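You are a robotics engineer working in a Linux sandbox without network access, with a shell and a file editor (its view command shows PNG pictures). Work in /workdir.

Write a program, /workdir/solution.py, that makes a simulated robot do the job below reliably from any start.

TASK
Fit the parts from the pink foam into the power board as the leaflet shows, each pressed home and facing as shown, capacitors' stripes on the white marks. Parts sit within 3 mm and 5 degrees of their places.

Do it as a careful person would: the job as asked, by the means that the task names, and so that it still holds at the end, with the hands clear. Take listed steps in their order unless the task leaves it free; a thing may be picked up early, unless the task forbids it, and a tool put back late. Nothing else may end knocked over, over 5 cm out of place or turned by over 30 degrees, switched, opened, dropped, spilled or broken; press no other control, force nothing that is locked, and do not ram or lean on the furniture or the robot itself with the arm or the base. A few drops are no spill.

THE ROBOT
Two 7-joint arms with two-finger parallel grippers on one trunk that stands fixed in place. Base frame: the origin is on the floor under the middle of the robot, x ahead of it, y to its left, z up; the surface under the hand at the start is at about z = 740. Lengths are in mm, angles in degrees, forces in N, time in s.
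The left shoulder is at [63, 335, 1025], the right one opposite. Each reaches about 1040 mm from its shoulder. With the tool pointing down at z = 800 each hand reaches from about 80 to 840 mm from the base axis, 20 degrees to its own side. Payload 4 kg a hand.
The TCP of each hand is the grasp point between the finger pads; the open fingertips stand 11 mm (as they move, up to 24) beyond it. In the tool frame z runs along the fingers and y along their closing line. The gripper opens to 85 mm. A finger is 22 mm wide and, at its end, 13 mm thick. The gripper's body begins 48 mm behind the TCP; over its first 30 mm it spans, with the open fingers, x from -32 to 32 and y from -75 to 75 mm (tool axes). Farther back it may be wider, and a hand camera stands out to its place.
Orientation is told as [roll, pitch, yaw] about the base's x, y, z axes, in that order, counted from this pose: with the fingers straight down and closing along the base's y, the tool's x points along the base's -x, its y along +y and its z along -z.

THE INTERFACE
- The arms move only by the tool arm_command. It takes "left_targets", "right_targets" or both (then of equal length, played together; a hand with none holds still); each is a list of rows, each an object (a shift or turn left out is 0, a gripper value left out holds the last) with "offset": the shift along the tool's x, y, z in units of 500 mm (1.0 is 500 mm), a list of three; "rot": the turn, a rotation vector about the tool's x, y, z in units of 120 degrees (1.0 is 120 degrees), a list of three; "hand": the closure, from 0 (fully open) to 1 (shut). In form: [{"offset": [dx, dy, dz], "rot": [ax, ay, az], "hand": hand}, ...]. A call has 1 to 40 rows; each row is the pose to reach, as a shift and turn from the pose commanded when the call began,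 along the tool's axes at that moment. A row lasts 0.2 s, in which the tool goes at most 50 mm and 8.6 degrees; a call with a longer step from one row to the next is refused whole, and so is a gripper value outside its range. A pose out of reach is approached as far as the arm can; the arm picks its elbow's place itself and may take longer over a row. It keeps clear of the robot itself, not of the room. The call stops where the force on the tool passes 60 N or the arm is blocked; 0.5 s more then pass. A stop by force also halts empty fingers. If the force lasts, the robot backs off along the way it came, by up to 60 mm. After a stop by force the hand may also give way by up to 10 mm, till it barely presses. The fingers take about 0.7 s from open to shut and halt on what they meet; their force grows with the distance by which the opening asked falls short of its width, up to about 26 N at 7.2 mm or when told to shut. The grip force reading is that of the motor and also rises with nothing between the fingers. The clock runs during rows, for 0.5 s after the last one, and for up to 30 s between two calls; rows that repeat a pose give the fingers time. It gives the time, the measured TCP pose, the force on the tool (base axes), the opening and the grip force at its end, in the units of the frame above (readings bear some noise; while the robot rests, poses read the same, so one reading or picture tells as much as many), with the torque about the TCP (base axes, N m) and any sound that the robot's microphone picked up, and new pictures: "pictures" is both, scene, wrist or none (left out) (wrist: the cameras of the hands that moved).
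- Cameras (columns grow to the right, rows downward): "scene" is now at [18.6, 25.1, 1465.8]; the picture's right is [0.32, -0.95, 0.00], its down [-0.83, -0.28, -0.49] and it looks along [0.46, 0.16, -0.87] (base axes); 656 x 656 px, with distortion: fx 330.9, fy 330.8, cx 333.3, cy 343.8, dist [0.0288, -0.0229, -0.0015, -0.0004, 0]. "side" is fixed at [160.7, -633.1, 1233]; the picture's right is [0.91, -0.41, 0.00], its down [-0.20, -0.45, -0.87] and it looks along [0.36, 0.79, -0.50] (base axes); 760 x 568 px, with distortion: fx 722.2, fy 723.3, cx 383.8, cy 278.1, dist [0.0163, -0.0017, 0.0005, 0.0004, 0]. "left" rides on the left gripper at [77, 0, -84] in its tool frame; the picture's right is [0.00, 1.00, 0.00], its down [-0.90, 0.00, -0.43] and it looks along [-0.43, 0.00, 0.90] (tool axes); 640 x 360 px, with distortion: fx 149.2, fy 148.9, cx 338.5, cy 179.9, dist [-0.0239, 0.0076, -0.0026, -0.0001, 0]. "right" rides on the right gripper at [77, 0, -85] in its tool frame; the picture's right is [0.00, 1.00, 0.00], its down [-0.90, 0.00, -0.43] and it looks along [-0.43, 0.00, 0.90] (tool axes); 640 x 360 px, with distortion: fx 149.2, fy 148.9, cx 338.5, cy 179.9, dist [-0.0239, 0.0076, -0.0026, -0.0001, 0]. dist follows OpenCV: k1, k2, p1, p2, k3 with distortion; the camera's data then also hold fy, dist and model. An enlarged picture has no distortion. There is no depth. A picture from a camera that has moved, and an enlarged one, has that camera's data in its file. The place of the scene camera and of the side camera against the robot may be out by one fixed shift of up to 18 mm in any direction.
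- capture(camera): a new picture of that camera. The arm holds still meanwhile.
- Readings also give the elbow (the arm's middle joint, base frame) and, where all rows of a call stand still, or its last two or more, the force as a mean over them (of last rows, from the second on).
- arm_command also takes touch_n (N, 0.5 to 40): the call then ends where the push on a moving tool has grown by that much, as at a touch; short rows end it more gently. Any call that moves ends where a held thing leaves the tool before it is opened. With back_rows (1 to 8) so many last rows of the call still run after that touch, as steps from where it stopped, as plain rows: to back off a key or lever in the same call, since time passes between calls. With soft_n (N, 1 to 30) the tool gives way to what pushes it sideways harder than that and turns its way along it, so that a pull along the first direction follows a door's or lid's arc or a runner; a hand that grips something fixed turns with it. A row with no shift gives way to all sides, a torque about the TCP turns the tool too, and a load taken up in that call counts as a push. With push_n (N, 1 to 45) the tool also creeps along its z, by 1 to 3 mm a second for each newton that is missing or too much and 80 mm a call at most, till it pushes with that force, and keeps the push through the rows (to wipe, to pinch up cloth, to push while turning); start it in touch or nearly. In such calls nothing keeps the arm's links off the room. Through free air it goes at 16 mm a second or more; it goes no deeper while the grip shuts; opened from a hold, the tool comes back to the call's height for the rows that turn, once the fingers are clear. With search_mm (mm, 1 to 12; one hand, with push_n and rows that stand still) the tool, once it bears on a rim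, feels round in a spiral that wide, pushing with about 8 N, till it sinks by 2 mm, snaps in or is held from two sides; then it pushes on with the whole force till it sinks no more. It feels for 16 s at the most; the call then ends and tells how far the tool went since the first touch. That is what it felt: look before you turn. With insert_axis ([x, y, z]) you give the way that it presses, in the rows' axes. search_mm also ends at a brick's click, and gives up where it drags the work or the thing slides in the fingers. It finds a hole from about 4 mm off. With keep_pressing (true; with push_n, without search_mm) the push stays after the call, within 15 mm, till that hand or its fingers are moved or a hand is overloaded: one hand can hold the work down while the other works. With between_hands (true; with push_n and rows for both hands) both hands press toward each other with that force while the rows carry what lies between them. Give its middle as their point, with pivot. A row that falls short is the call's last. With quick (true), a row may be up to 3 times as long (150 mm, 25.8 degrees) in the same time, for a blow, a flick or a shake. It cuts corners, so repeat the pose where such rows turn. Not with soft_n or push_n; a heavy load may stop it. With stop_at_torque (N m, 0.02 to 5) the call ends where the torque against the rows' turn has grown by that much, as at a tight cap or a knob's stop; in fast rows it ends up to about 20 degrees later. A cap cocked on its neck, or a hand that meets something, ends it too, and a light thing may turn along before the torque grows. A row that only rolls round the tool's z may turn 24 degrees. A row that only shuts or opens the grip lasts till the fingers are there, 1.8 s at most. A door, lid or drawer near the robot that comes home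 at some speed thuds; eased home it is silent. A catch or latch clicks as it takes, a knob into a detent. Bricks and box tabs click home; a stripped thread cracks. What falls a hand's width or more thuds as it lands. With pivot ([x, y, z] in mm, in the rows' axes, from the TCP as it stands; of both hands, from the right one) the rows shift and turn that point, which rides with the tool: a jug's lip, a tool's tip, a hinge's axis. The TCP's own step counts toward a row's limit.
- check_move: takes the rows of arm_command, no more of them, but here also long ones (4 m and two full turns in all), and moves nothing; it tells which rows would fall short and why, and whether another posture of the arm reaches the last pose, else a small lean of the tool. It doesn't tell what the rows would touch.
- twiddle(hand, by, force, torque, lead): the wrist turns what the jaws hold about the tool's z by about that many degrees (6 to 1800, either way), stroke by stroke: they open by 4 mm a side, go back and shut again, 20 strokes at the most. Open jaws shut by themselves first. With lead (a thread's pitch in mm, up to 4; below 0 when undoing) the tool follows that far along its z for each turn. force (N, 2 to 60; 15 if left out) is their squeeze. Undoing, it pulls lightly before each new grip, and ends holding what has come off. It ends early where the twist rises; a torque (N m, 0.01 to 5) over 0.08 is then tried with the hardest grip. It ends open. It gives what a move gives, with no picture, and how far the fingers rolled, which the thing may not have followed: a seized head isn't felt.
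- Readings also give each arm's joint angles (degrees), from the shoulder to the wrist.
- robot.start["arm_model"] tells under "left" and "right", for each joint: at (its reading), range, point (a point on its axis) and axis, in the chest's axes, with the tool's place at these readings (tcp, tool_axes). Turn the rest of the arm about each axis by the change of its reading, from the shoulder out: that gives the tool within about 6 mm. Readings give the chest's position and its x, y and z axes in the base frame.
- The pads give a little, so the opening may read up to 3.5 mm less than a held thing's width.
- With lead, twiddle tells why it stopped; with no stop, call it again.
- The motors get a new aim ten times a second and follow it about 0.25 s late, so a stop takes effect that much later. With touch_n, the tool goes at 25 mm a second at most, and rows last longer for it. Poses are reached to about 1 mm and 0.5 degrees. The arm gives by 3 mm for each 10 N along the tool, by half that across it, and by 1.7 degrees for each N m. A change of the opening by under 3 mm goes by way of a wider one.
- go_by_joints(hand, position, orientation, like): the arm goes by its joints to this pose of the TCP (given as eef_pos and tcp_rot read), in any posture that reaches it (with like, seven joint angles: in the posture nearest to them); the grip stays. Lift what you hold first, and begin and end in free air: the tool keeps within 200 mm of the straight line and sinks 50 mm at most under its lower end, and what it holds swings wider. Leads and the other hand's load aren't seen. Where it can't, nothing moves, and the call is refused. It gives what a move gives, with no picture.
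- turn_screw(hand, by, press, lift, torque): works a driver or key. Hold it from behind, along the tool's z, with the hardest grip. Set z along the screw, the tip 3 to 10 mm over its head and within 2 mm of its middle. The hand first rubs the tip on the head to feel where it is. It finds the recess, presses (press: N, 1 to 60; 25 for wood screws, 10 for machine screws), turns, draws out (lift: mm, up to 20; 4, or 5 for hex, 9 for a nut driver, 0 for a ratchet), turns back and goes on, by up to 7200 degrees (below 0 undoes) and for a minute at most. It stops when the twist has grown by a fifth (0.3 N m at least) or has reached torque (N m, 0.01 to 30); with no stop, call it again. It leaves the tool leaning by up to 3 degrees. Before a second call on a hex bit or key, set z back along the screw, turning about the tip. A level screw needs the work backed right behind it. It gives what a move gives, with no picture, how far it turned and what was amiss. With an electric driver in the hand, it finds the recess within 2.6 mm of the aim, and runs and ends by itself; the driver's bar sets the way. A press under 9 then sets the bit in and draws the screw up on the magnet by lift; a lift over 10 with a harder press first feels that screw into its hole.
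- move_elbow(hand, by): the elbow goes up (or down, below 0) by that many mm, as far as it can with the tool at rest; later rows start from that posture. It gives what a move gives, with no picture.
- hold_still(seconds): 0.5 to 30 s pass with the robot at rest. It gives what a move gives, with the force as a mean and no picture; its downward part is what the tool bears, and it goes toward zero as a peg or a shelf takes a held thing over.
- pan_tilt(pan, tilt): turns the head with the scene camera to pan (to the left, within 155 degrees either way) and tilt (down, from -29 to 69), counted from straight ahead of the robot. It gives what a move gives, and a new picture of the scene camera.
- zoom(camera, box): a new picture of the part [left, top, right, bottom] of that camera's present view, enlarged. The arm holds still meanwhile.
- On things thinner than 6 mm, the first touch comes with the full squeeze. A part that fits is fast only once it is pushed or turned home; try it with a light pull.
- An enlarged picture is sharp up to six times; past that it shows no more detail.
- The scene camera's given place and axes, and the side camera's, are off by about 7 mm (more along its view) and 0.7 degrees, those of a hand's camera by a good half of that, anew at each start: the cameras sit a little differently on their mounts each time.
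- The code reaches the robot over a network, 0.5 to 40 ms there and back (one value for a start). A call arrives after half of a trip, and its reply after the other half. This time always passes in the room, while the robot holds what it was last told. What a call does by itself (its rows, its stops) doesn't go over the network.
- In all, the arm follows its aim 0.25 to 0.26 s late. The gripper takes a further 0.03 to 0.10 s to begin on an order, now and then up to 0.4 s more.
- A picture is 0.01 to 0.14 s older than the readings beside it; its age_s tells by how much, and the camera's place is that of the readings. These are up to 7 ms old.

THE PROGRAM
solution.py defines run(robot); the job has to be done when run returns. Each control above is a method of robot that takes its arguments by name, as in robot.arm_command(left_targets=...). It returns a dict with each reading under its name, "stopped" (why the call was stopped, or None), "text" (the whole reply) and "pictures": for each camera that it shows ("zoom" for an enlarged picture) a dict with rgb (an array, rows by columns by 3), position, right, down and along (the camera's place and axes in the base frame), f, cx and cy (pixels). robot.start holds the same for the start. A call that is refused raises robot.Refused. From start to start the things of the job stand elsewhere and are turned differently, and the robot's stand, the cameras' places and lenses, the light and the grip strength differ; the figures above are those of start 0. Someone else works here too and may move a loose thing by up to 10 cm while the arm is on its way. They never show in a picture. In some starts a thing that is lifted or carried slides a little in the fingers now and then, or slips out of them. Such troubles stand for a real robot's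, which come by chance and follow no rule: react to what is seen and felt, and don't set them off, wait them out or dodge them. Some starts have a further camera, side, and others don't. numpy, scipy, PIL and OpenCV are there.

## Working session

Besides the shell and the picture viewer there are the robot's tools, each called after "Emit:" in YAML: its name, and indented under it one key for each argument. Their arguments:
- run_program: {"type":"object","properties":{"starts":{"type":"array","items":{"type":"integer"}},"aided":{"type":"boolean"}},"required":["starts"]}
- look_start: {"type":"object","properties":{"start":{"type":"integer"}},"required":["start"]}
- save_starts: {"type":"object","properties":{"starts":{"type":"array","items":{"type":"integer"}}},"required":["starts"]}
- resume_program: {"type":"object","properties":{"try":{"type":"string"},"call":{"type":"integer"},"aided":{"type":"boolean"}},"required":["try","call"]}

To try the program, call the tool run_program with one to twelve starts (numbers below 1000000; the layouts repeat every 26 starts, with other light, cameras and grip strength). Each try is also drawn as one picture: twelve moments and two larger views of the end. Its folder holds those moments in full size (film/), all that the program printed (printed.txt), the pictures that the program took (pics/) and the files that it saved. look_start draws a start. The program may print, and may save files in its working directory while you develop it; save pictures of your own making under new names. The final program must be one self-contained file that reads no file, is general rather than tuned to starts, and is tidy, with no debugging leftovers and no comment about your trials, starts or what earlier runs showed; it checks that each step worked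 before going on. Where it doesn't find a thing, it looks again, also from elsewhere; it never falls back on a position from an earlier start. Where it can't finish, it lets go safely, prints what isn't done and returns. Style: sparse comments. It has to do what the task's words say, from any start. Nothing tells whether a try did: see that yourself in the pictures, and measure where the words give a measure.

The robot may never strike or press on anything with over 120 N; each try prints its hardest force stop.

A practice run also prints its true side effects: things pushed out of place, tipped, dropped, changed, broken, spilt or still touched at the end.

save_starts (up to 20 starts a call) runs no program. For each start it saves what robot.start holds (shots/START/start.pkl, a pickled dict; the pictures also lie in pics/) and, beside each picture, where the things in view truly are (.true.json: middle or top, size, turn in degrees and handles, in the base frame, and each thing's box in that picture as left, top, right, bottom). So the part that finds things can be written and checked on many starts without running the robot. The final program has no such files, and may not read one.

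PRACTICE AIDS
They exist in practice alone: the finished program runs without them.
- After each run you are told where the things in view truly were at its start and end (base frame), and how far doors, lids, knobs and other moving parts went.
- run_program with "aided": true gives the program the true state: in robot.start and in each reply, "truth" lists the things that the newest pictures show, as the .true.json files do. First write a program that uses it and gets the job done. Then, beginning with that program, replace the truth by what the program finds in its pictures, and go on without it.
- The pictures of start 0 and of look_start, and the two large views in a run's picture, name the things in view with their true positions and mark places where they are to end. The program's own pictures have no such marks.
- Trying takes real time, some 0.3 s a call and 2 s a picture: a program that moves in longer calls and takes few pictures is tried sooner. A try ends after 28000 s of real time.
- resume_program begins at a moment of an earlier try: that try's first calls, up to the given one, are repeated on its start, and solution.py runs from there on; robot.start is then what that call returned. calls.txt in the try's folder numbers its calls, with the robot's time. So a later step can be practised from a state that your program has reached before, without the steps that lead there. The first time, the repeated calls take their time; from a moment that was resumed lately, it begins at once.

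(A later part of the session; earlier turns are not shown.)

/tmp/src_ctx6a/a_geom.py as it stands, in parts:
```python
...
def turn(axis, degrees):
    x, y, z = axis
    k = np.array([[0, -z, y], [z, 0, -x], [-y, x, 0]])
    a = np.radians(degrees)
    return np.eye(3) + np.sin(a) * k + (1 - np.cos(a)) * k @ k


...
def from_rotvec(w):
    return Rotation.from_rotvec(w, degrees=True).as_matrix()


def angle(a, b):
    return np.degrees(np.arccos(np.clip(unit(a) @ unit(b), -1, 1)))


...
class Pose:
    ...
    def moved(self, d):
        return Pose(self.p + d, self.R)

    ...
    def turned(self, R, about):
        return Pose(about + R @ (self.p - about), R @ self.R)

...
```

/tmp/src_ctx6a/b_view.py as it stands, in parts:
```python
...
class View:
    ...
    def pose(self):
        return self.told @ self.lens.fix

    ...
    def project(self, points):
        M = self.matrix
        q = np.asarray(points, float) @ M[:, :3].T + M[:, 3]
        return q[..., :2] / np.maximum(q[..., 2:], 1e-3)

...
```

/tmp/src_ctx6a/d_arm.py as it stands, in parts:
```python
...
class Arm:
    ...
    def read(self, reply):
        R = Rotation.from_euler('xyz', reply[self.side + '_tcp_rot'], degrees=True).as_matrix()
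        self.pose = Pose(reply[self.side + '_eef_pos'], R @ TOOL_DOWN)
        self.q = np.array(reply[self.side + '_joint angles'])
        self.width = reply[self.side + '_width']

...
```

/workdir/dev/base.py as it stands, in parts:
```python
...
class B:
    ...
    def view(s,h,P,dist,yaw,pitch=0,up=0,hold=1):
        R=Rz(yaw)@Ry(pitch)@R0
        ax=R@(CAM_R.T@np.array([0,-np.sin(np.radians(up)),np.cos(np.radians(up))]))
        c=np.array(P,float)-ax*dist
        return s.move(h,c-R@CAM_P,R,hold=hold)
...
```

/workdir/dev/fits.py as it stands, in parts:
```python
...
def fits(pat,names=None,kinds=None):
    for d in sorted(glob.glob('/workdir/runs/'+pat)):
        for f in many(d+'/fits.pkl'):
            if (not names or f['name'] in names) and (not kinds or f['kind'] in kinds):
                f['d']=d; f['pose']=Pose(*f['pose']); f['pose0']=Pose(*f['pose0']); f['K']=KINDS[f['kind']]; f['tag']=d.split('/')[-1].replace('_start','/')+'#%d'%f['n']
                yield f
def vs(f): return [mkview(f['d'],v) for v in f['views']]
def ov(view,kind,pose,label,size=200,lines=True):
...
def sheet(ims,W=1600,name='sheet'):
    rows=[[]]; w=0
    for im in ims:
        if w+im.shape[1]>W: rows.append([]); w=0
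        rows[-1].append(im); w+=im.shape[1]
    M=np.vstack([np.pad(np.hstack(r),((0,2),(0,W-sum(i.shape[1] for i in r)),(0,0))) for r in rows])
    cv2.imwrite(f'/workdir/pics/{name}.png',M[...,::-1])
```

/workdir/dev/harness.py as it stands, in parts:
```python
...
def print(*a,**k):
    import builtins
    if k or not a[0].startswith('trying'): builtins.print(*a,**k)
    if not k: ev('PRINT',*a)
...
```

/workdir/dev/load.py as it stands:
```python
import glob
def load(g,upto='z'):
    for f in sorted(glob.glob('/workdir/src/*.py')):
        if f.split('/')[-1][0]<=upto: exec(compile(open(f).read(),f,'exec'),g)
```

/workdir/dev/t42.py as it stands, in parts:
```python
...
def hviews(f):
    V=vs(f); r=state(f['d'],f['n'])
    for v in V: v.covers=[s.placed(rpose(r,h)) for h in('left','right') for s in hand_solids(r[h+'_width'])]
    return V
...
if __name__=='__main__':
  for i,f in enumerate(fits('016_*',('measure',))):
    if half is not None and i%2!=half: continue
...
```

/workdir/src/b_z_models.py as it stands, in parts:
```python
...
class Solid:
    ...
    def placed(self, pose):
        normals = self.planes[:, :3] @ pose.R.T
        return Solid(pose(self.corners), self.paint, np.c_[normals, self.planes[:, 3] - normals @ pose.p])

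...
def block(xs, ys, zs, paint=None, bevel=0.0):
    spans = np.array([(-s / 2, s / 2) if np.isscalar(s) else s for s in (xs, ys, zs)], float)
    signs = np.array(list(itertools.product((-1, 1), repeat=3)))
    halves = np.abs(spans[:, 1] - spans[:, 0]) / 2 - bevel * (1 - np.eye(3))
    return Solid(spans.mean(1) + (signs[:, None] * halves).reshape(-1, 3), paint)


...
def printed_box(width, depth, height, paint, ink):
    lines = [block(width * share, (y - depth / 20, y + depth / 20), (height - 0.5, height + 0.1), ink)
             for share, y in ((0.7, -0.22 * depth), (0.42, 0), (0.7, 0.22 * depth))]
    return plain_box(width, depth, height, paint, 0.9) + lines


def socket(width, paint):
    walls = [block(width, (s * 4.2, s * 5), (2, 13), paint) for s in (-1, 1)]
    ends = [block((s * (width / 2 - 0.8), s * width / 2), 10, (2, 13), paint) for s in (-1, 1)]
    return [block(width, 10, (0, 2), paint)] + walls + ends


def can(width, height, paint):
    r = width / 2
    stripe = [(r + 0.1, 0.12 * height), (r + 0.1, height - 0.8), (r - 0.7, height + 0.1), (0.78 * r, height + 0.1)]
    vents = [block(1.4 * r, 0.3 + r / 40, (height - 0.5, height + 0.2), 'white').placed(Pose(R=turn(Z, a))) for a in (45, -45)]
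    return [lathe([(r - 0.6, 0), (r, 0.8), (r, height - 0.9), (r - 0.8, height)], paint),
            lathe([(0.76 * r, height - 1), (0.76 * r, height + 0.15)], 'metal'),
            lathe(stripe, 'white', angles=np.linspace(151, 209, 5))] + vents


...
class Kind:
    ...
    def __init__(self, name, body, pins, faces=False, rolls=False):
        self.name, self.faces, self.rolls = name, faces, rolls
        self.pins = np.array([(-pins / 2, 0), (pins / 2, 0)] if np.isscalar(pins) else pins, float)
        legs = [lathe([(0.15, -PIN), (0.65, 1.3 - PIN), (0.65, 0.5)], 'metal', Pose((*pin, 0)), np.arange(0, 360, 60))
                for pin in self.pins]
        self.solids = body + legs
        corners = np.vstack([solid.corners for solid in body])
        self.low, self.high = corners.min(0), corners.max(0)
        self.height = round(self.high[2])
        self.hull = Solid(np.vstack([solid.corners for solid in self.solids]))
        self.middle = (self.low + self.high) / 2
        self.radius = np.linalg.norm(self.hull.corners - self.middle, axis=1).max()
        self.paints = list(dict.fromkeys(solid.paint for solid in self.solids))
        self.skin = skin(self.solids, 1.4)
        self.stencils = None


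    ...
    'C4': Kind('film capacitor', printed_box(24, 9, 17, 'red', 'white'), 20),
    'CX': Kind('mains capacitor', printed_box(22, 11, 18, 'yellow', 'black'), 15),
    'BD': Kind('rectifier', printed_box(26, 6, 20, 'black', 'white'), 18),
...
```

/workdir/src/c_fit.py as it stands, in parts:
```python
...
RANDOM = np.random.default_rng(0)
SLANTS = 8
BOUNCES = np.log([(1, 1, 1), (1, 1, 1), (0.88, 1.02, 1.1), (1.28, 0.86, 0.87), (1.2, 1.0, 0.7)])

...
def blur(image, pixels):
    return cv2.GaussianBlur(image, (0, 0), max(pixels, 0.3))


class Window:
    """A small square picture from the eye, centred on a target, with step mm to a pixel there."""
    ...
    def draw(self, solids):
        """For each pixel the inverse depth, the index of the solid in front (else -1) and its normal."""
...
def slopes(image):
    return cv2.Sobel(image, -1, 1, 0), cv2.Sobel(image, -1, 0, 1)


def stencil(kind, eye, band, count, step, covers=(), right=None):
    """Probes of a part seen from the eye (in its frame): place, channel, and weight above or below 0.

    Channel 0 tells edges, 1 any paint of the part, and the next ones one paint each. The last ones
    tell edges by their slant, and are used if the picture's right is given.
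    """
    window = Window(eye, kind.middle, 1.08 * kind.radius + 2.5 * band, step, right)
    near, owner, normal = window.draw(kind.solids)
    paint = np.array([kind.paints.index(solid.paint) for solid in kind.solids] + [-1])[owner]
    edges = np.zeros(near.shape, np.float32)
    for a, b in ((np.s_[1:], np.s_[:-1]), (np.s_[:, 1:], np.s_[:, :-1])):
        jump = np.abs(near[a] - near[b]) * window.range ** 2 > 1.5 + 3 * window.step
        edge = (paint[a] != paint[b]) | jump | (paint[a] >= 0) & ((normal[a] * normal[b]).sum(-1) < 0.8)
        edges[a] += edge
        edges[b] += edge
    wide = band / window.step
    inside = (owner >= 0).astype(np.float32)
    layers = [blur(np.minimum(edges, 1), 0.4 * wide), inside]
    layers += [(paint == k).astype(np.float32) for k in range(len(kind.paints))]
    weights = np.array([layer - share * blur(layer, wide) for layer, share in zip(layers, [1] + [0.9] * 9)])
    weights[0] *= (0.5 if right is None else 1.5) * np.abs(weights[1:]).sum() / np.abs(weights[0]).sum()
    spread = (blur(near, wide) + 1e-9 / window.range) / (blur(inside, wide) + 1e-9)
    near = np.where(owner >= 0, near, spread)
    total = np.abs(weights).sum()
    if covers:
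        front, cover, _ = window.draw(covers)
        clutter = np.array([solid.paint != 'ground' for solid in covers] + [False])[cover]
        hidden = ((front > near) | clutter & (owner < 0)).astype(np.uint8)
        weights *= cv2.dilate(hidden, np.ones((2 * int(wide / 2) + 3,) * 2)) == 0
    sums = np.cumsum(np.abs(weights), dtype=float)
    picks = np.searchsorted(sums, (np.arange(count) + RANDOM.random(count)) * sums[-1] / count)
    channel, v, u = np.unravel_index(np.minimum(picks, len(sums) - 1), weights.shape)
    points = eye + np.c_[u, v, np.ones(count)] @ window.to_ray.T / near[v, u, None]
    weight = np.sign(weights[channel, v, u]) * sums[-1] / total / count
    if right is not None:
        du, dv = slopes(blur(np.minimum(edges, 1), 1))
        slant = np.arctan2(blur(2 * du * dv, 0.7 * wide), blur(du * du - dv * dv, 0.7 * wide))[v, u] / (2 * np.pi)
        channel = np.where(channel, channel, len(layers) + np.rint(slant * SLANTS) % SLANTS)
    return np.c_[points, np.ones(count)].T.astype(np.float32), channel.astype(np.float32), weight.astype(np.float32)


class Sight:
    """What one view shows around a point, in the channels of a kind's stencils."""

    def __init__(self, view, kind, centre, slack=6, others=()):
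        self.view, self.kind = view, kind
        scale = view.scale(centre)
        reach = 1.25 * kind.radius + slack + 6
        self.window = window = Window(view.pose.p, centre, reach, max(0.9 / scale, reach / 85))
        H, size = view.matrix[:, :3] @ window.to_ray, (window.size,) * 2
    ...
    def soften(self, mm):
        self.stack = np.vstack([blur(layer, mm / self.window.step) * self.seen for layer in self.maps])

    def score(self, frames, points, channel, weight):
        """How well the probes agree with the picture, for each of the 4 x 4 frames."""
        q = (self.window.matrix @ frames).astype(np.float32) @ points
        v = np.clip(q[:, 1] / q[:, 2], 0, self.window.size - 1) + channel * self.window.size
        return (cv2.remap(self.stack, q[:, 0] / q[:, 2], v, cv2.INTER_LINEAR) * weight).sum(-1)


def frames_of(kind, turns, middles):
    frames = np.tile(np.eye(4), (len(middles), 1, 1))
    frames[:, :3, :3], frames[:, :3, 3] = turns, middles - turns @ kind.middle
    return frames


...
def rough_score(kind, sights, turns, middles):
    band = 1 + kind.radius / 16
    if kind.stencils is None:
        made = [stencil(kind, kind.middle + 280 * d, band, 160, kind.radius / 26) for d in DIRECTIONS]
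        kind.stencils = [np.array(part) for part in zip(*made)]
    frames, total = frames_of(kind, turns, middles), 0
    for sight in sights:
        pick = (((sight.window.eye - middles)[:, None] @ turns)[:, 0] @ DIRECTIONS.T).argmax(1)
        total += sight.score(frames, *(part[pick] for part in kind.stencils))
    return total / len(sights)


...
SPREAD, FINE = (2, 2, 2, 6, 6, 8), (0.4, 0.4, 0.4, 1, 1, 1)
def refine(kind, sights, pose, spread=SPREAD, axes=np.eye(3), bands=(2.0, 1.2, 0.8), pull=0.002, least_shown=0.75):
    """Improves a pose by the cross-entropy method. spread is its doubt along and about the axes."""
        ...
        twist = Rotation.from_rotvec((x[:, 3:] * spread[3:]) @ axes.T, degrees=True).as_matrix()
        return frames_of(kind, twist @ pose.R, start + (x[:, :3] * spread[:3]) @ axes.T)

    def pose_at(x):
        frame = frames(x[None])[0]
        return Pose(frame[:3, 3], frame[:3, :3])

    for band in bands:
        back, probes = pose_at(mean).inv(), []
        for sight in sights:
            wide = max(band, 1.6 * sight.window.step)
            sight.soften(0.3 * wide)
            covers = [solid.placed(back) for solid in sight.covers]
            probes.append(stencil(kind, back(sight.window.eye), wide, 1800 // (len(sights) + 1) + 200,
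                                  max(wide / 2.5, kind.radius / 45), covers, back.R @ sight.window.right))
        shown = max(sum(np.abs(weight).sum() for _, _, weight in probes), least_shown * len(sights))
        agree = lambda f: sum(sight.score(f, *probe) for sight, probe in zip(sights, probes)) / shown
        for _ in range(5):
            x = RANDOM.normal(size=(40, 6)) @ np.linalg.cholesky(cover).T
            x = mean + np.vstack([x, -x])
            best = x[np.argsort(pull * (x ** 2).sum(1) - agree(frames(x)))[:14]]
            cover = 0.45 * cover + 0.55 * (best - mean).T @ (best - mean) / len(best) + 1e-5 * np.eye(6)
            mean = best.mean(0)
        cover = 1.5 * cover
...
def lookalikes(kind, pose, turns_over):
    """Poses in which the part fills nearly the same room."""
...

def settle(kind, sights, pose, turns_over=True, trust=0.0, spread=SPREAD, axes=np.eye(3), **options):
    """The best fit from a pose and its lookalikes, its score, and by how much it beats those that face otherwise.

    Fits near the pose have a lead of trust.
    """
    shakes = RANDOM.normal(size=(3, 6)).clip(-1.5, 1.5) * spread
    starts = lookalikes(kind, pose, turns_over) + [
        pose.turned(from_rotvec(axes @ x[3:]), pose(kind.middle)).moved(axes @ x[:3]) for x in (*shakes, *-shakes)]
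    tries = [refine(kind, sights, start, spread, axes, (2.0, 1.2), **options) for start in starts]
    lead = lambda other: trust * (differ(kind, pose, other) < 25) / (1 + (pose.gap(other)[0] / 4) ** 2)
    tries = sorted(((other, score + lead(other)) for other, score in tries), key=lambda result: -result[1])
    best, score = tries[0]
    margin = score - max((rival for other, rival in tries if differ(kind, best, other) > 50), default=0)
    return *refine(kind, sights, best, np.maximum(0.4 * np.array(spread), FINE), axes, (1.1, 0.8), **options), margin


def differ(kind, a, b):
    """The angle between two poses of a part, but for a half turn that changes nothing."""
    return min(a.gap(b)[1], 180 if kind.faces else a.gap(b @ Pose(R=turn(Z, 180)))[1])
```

View /workdir/pics/sheet.png

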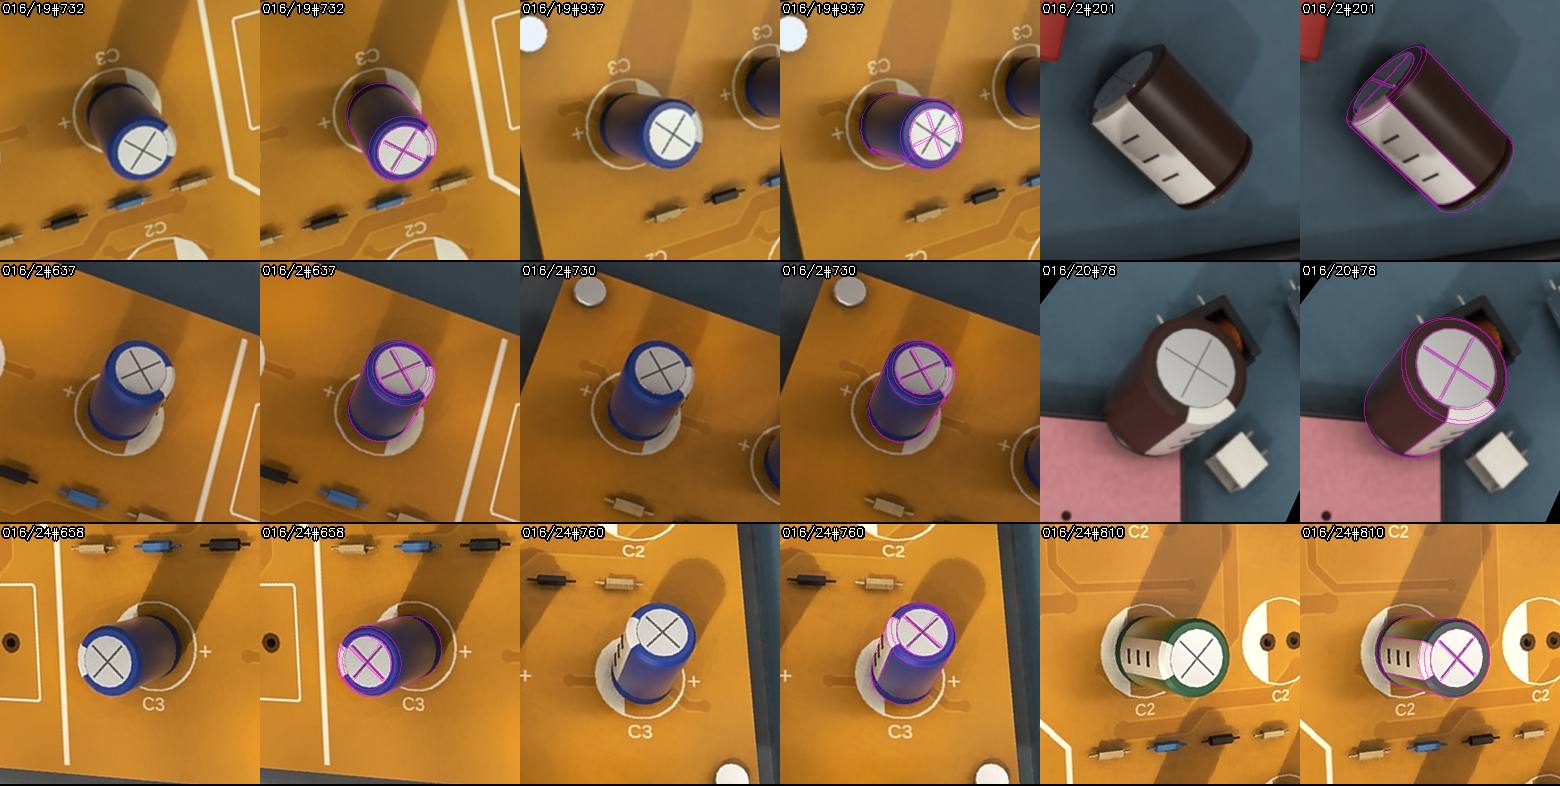

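```bash
cd /workdir/dev; cat > t44.py <<'E'
from t42 import *
R={r['tag']:r for h in(0,1) for r in pickle.load(open('/tmp/m_%s%d'%(sys.argv[1],h),'rb'))}
ims=[]
for f in fits('016_*',('measure',)):
    r=R.get(f['tag'])
    if r and r['ang']>9:
        V=hviews(f); P=[Pose(*p) for p in r['poses']]; i=int(np.argmax(r['scores'])); j=int(np.argmax([differ(f['K'],P[i],p) for p in P]))
        ims.append(np.hstack([ov(v,f['K'],P[k],'%s %d %.2f'%(f['tag'][4:],k,r['scores'][k]),196) for k in(i,j) for v in V]))
sheet(ims[:10]); print(len(ims))
E
python3 t44.py f; cat > t45.py <<'E'
# inspect fits again: margins, and changes of pose
from fits import *
import collections
out=collections.defaultdict(list); seen=set(); t0=time.process_time()
for f in fits('016_*',('inspect',)):
    if (f['d'],f['n']) in seen or f['kind']=='CX' and any(s in f['d'] for s in('t10','t13','t20')): continue
    seen.add((f['d'],f['n']))
    if len(out[f['kind']])>=14 and f['tag'][4:] not in('21#306','19#452'): continue
    kind=f['K']; S=[Sight(v,kind,f['pose0'](kind.middle)) for v in vs(f)]
    p,sc,m=settle(kind,S,f['pose']); out[f['kind']].append((sc,m))
    if differ(kind,p,f['pose'])>20 or m<0.025: print(f['tag'],f['kind'],'%.2f %.2f'%(sc,m),'turned %.0f'%differ(kind,p,f['pose']),10*p.R[:,2])
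for k,v in out.items(): v=np.array(v); print(k,len(v),100*np.percentile(v[:,0],[0,50]),100*np.percentile(v[:,1],[0,20,50]))
print('cpu each',(time.process_time()-t0)/sum(map(len,out.values())))
E
OMP_NUM_THREADS=1 python3 t45.py
```

```text
8
016/1#67 AC 0.48 0.03 turned 179 [ 7.9  6.1 -0. ]
016/1#117 AC 0.37 0.02 turned 2 [-3.2 -9.5 -0. ]
016/1#125 AC 0.39 0.00 turned 1 [-3.3 -9.4 -0.1]
016/1#133 AC 0.38 0.01 turned 1 [-3.3 -9.4 -0.1]
016/19#452 BD 0.40 0.02 turned 179 [ 0.   0.1 10. ]
016/21#306 CX 0.28 0.01 turned 4 [  0.7   0.3 -10. ]
016/24#940 C2 0.34 0.01 turned 7 [6.2 7.9 0.1]
AC 14 [34.6 43. ] [0.2 2.1 5.4]
C2 11 [34.4 37.8] [1.5 3.8 6.1]
DC 14 [39.8 44.5] [4.9 7.4 8.4]
C4 14 [38.5 41.6] [4.  5.1 6.2]
CX 15 [27.9 42.3] [0.6 6.1 7.6]
LF 2 [37.2 38.4] [ 9.5 10.6 12.3]
BD 7 [35.7 39.8] [1.8 3.2 4. ]
RY 4 [38.7 46.2] [4.4 5.9 7.4]
C3 13 [33.8 38. ] [2.7 4.2 5.2]
C1 2 [32.6 34.3] [4.9 5.1 5.4]
cpu each 1.3841638371979166
```

View /workdir/pics/sheet.png

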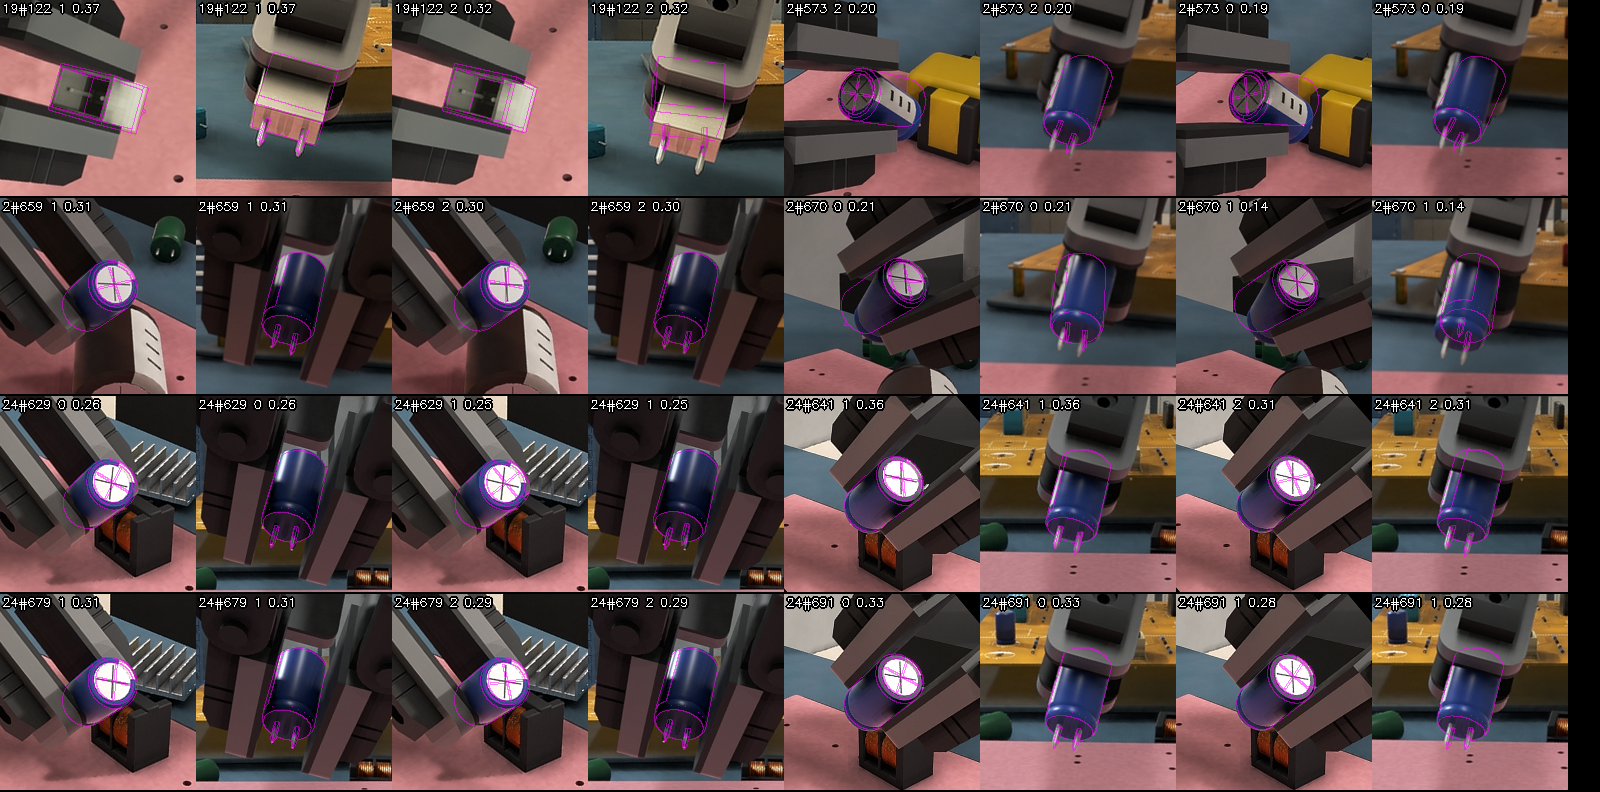

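```bash
cd /workdir/dev; cat > t46.py <<'E'
from fits import *
ims=[]; seen=set()
for f in fits('016_*',('inspect',)):
    if f['tag'][4:] in sys.argv[1:] and f['tag'] not in seen:
        seen.add(f['tag']); V=vs(f); kind=f['K']; S=[Sight(v,kind,f['pose'](kind.middle)) for v in V]
        R=turn(X,180); other=f['pose']@Pose(kind.middle-R@kind.middle,R); P=[]
        for p in(f['pose'],other):
            r=refine(kind,S,p,(1,1,1,2,2,2)); P.append(r[0]); print(f['tag'],'%.3f'%r[1],r[0].R[2,2].round(1),['%.3f'%refine(kind,S,r[0],(.1,)*6,bands=(b,))[1] for b in(2,1.2,.8,.6)])
        for s in S[:3:2]:
            n=s.window.size; c=np.s_[n//4:-n//4,n//4:-n//4]
            row=[s.rgb]+[np.repeat(((m+1)*127).astype(np.uint8)[...,None],3,2) for m in s.maps[:2+len(kind.paints)]]
            row+=[row[0]*0]*(6-len(row))
            ims.append(np.hstack([cv2.resize(r[c],(190,190),interpolation=cv2.INTER_LINEAR) for r in row[:6]]+[ov(s.view,kind,p,'',190) for p in P]))
sheet(ims,1520)
E
python3 t46.py 21#306 19#452 1#125
```

```text
016/1#125 0.384 0.0 ['0.370', '0.396', '0.364', '0.380']
016/1#125 0.388 -0.0 ['0.378', '0.408', '0.387', '0.367']
016/19#452 0.356 -1.0 ['0.407', '0.402', '0.368', '0.340']
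016/19#452 0.388 1.0 ['0.446', '0.436', '0.384', '0.359']
016/21#306 0.285 -1.0 ['0.285', '0.289', '0.272', '0.257']
016/21#306 0.239 1.0 ['0.288', '0.280', '0.238', '0.250']
```

View /workdir/pics/sheet.png

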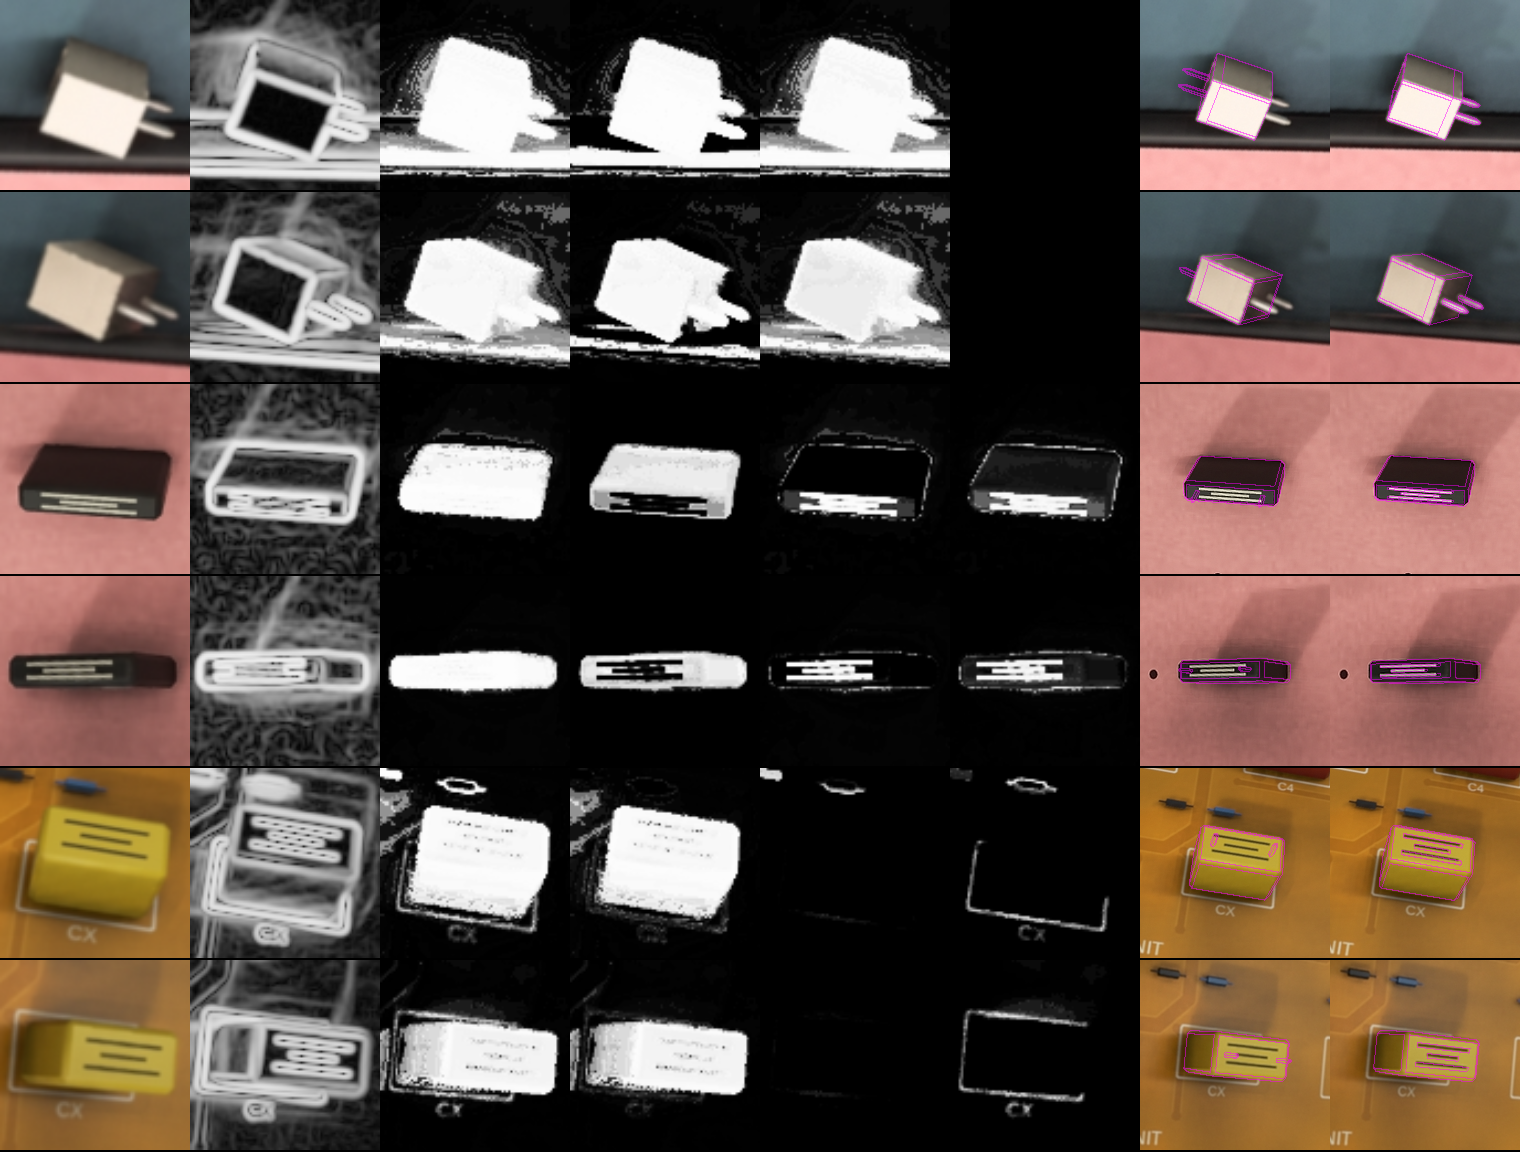

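```bash
cd /workdir; python3 - <<'E'
p='src/c_fit.py'; s=open(p).read()
def rep(a,b,cnt=1):
    global s
    assert s.count(a)>=1,a
    s=s.replace(a,b)
rep('''    paint = np.array([kind.paints.index(solid.paint) for solid in kind.solids] + [-1])[owner]
''','''    paint = np.array([kind.paints.index(solid.paint) if solid.paint else 0.5 for solid in kind.solids] + [-1])[owner]
''')
a=s.index("def stencil("); b=s.index("class Sight")
s=s[:a]+'''def stencil(kind, eye, band, count, step, covers=(), right=None):
    """Probes of a part seen from the eye (in its frame): place, channel and signed weight. Also how rich the view is.

    Channel 0 tells edges, 1 any paint of the part, and the next ones one paint each. The last ones
    tell edges by their slant, and are used if the picture's right is given.
    """
    window = Window(eye, kind.middle, 1.08 * kind.radius + 2.5 * band, step, right)
    near, owner, normal = window.draw(kind.solids)
    paint = np.array([kind.paints.index(solid.paint) for solid in kind.solids] + [-1])[owner]
    patch = 2 * paint + np.array([solid in kind.marks for solid in kind.solids] + [False])[owner]
    edges = np.zeros(near.shape, np.float32)
    for a, b in ((np.s_[1:], np.s_[:-1]), (np.s_[:, 1:], np.s_[:, :-1])):
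        jump = np.abs(near[a] - near[b]) * window.range ** 2 > 1.5 + 3 * step
        edge = (patch[a] != patch[b]) | jump | (paint[a] >= 0) & ((normal[a] * normal[b]).sum(-1) < 0.8)
        edges[a] = np.maximum(edges[a], edge)
        edges[b] = np.maximum(edges[b], edge)
    wide = band / step
    inside = (owner >= 0).astype(np.float32)
    layers = [blur(edges, 0.4 * wide), inside] + [(paint == k).astype(np.float32) for k in range(len(kind.paints))]
    weights = np.array([layer - share * blur(layer, wide) for layer, share in zip(layers, [1] + [0.9] * 9)])
    weights[0] *= 0.5 * np.abs(weights[1:]).sum() / np.abs(weights[0]).sum() if right is None else EDGE * wide
    spread = (blur(near, wide) + 1e-9 / window.range) / (blur(inside, wide) + 1e-9)
    near = np.where(owner >= 0, near, spread)
    total = np.abs(weights).sum()
    if covers:
        front, cover, _ = window.draw(covers)
        clutter = np.array([solid.paint != 'ground' for solid in covers] + [False])[cover]
        hidden = ((front > near) | clutter & (owner < 0)).astype(np.uint8)
        weights *= cv2.dilate(hidden, np.ones((2 * int(wide / 2) + 3,) * 2)) == 0
    sums = np.cumsum(np.abs(weights), dtype=float)
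    picks = np.searchsorted(sums, (np.arange(count) + RANDOM.random(count)) * sums[-1] / count)
    channel, v, u = np.unravel_index(np.minimum(picks, len(sums) - 1), weights.shape)
    points = eye + np.c_[u, v, np.ones(count)] @ window.to_ray.T / near[v, u, None]
    weight = np.sign(weights[channel, v, u]) * sums[-1] / total / count
    if right is not None:
        du, dv = slopes(blur(edges, 1))
        slant = np.arctan2(blur(2 * du * dv, 0.7 * wide), blur(du * du - dv * dv, 0.7 * wide))[v, u] / (2 * np.pi)
        channel = np.where(channel, channel, len(layers) + np.rint(slant * SLANTS) % SLANTS)
    probes = [part.astype(np.float32) for part in (np.c_[points, np.ones(count)].T, channel, weight)]
    return probes, total * step ** 2 / (30 * band * kind.radius)


'''+s[b:]
rep("SLANTS = 8\n","SLANTS, CHANCE = 8, 0.12\nimport os\nEDGE=float(os.environ.get('EDGE',1.5))\n")
rep("160, kind.radius / 26) for d","160, kind.radius / 26)[0] for d")
rep('''    def score(self, frames''','''    def probes(self, pose, band, count):
        """The stencil of the part at a pose. Readies the picture for it."""
        back, band = pose.inv(), max(band, 1.6 * self.window.step)
        self.soften(0.3 * band)
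        return stencil(self.kind, back(self.window.eye), band, count, max(band / 2.5, self.kind.radius / 45),
                       [solid.placed(back) for solid in self.covers], back.R @ self.window.right)

    def score(self, frames''')
a=s.index("        back, probes = pose_at(mean).inv(), []"); b=s.index("        shown = max(")
s=s[:a]+"        probes = [sight.probes(pose_at(mean), band, 1800 // (len(sights) + 1) + 200)[0] for sight in sights]\n"+s[b:]
a=s.index("def settle("); b=s.index("def differ")
s=s[:a]+'''def evidence(kind, sights, pose):
    """How much of a part the pictures bear out, beyond chance."""
    frames, total = frames_of(kind, pose.R[None], pose(kind.middle)[None]), 0
    for sight in sights:
        probes, richness = sight.probes(pose, 1.0, 4000)
        total += richness * (sight.score(frames, *probes)[0] - CHANCE * np.abs(probes[2]).sum())
    return total / len(sights)


def cross_spins(kind, sights, pose):
    """The four spins of a can in which the cross on its top lies as in the pictures, if it is seen."""
    spins, darkness = np.arange(-44, 45, 2), 0
    angles, radii = np.radians(spins[:, None, None] + np.arange(45, 360, 90)[:, None]), np.linspace(0.2, 0.6, 7) * kind.high[1]
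    arms = np.stack([radii * np.cos(angles), radii * np.sin(angles), 0 * radii * angles + kind.height], -1)
    shifts = np.array(list(itertools.product(*[np.linspace(-0.75, 0.75, 7)] * 2, [0])))
    for sight in sights:
        if angle(sight.window.eye - pose(kind.height * Z), pose.R[:, 2]) < 68:
            grey, scale = np.log(sight.view.rgb[..., 1] + np.float32(25)), sight.view.scale(pose.p)
            ridges = np.clip(blur(grey, 0.5 * scale) - blur(grey, 0.12 * scale), -0.1, 0.1)
            uv = sight.view.project(pose(arms.reshape(-1, 3) + shifts[:, None])).astype(np.float32)
            found = cv2.remap(ridges, uv, None, cv2.INTER_LINEAR).reshape(len(shifts), len(spins), -1).mean(-1).max(0)
            darkness = darkness + found - np.median(found)
    if np.max(darkness) < 0.025:
        return []
    return [pose @ Pose(R=turn(Z, spins[darkness.argmax()] + a)) for a in (0, 90, 180, 270)]


def settle(kind, sights, pose, turns_over=True, trust=0.0, spread=SPREAD, axes=np.eye(3), **options):
    """The best fit from a pose and its lookalikes, its score, and by how much it beats those that face otherwise.

    Fits near the pose have a lead of trust.
    """
    def ranked(fits):
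        lead = lambda other: trust * (differ(kind, pose, other) < 40) / (1 + (pose.gap(other)[0] / 4) ** 2)
        least = max(score for _, score in fits) - 0.12
        return sorted(((other, evidence(kind, sights, other) + lead(other)) for other, score in fits if score > least),
                      key=lambda fit: -fit[1])

    shakes = RANDOM.normal(size=(3, 6)).clip(-1.5, 1.5) * spread
    starts = lookalikes(kind, pose, turns_over) + [
        pose.turned(from_rotvec(axes @ x[3:]), pose(kind.middle)).moved(axes @ x[:3]) for x in (*shakes, *-shakes)]
    fits, spread = ranked([refine(kind, sights, start, spread, axes, (2.0, 1.2), **options) for start in starts]), 0.4 * np.array(spread)
    best, score = refine(kind, sights, fits[0][0], np.maximum(spread, FINE), axes, (1.1, 0.8), **options)
    spins = cross_spins(kind, sights, best) if kind.rolls else []
    if spins:
        fits = ranked([refine(kind, sights, spin, FINE, axes, (0.9,), **options) for spin in spins])
        best = fits[0][0]
    return best, score, fits[0][1] - max((merit for other, merit in fits if differ(kind, best, other) > 50), default=0)


'''+s[b:]
open(p,'w').write(s)
p='src/b_z_models.py'; s=open(p).read()
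rep('''    vents = [block(1.4 * r, 0.3 + r / 40, (height - 0.5, height + 0.2), 'white').placed(Pose(R=turn(Z, a))) for a in (45, -45)]
''','')
rep(" + vents","")
rep("printed_box(22, 11, 18, 'yellow', 'black')","printed_box(22, 11, 18, 'yellow', 'yellow')")
rep("        self.solids = body + legs\n","        self.solids, self.marks = body + legs, [solid for solid in body if np.ptp(solid.corners[:, 2]) < 0.7]\n")
open(p,'w').write(s)
E
cd dev; sed -i 's/^    if len(out\[f/    if len(out[f/' t45.py; OMP_NUM_THREADS=1 python3 t45.py; ./r42 g
```

```text
016/1#67 AC 0.50 0.01 turned 179 [ 7.9  6.1 -0.1]
016/1#117 AC 0.41 0.02 turned 179 [ 3.4  9.4 -0.1]
016/1#125 AC 0.41 0.02 turned 179 [3.4 9.4 0.2]
016/1#133 AC 0.35 0.02 turned 179 [3.4 9.4 0.2]
016/1#183 AC 0.42 0.01 turned 1 [3.5 9.4 0.2]
016/1#197 AC 0.43 0.02 turned 1 [1.7 9.9 0.1]
016/1#363 AC 0.38 0.01 turned 13 [-0.1 10.   0.1]
016/19#452 BD 0.42 0.04 turned 179 [-0.   0.1 10. ]
016/2#689 C3 0.38 0.02 turned 8 [-8.6 -5.1  0.2]
016/21#306 CX 0.33 0.04 turned 179 [-0.4 -0.1 10. ]
016/24#940 C2 0.41 0.01 turned 14 [6.2 7.8 0.1]
AC 14 [35.5 45. ] [0.5 1.6 2.8]
C2 11 [38.4 43.1] [1.4 5.2 6.2]
DC 14 [39.9 46.7] [4.9 7.1 8. ]
C4 14 [42.3 44.9] [4.4 5.6 5.9]
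CX 15 [33.2 44. ] [3.8 5.6 6.8]
LF 2 [40.3 41.6] [41.3 43.3 46.5]
BD 7 [37.2 41.6] [3.  3.9 4.6]
RY 4 [41.7 47.2] [6.6 7.7 8.6]
C3 13 [37.3 42.5] [2.3 4.5 5.2]
C1 2 [42.2 42.6] [6.3 6.7 7.3]
cpu each 1.7695908331249999
cpu 187
cpu 193
AC 25 scatter [0.4 0.5 6.9] ang [1.8 2.4 9.1] prior [1.1 2.3 5.4] score [17.3 27.3 37.3]
BD 4 scatter [0.4 0.4 0.5] ang [1.1 1.1 1.1] prior [0.9 1.2 1.3] score [22.9 25.6 29.4]
C2 12 scatter [0.3 0.5 0.6] ang [1.  1.3 2.5] prior [1.3 1.9 2.4] score [23.4 24.7 29.6]
C3 19 scatter [0.2 0.7 5.8] ang [  1.3   1.8 169.2] prior [1.5 2.6 6.4] score [21.1 27.6 35.1]
C4 20 scatter [0.3 0.5 0.8] ang [1.1 1.4 2. ] prior [1.1 1.8 3.3] score [32.9 34.7 39.8]
CX 38 scatter [0.3 0.5 1. ] ang [0.9 1.4 2.7] prior [1.4 2.  2.4] score [14.1 28.4 36.4]
DC 21 scatter [0.3 0.5 0.8] ang [1.2 1.6 2.3] prior [0.9 1.3 2.4] score [28.5 35.2 43.7]
RY 7 scatter [0.5 0.6 0.7] ang [1.1 1.2 1.3] prior [1.2 2.  2.1] score [30.3 31.6 38.1]
bad ['2#573', '9#108']
```

```bash
cd /workdir/dev; python3 - <<'E'
from t42 import *
ims=[]
for k in('DC','AC'):
    F=[f for f in fits('016_*',('press',),(k,))][:3]+[f for f in fits('016_*',('measure',),(k,))][1:12:4]
    for f in F:
        V=vs(f); ims.append(ov(V[0],f['K'],f['pose'],f['tag'],260,0))
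sheet(ims,1560)
E
```

```text
(no output)
```

View /workdir/pics/sheet.png

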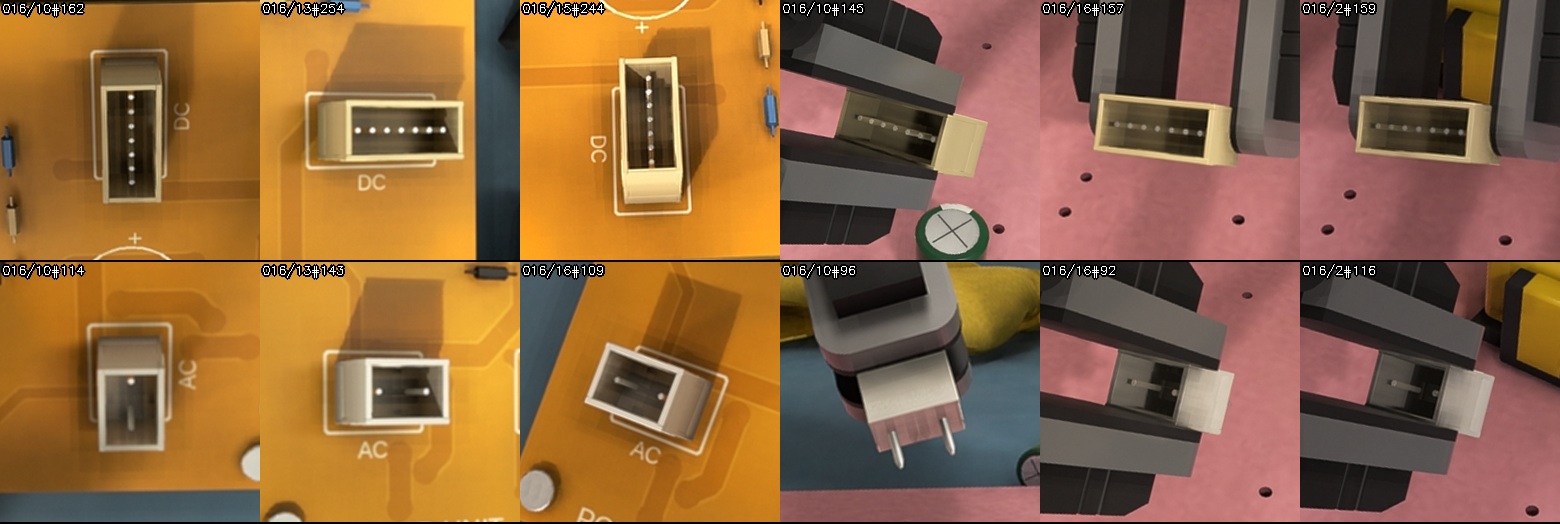

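```bash
cd /workdir; python3 - <<'E'
p='src/b_z_models.py'; s=open(p).read()
a="    return [block(width, 10, (0, 2), paint)] + walls + ends"
assert a in s
s=s.replace(a,"    return [block(width, 10, (0, 2), paint), block(width - 1.6, 8.4, (2, 8), 'black')] + walls + ends")
open(p,'w').write(s)
E
cd dev; sed -i "s/fits('016_\*',('inspect',))/fits('016_*',('inspect',),os.environ.get('K','').split() or None)/" t45.py; sed -i "s/enumerate(fits('016_\*',('measure',)))/enumerate(fits(os.environ.get('RUN','016_*'),('measure',),os.environ.get('K','').split() or None))/" t42.py; export K="AC DC"; OMP_NUM_THREADS=1 python3 t45.py; ./r42 h
```

```text
016/1#67 AC 0.46 0.01 turned 179 [7.9 6.1 0. ]
016/1#117 AC 0.38 0.01 turned 179 [ 3.3  9.4 -0.1]
016/1#125 AC 0.38 0.02 turned 179 [ 3.4  9.4 -0. ]
016/1#133 AC 0.36 0.01 turned 179 [3.4 9.4 0.2]
016/1#363 AC 0.34 0.00 turned 8 [-0.3 10.   0.9]
016/13#222 DC 0.32 0.02 turned 1 [0.3 1.5 9.9]
AC 14 [34.4 43.3] [0.1 1.4 5.2]
DC 14 [32.4 46.9] [2.4 5.3 7.9]
cpu each 1.2685346778214286
cpu 42
cpu 42
AC 25 scatter [0.4 0.5 1.7] ang [1.4 2.3 4.7] prior [0.9 2.4 6.5] score [25.6 30.1 35.1]
DC 21 scatter [0.3 0.5 1. ] ang [1.1 1.2 2.6] prior [0.9 1.3 2.5] score [31.  35.1 39.8]
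bad ['9#83']
```

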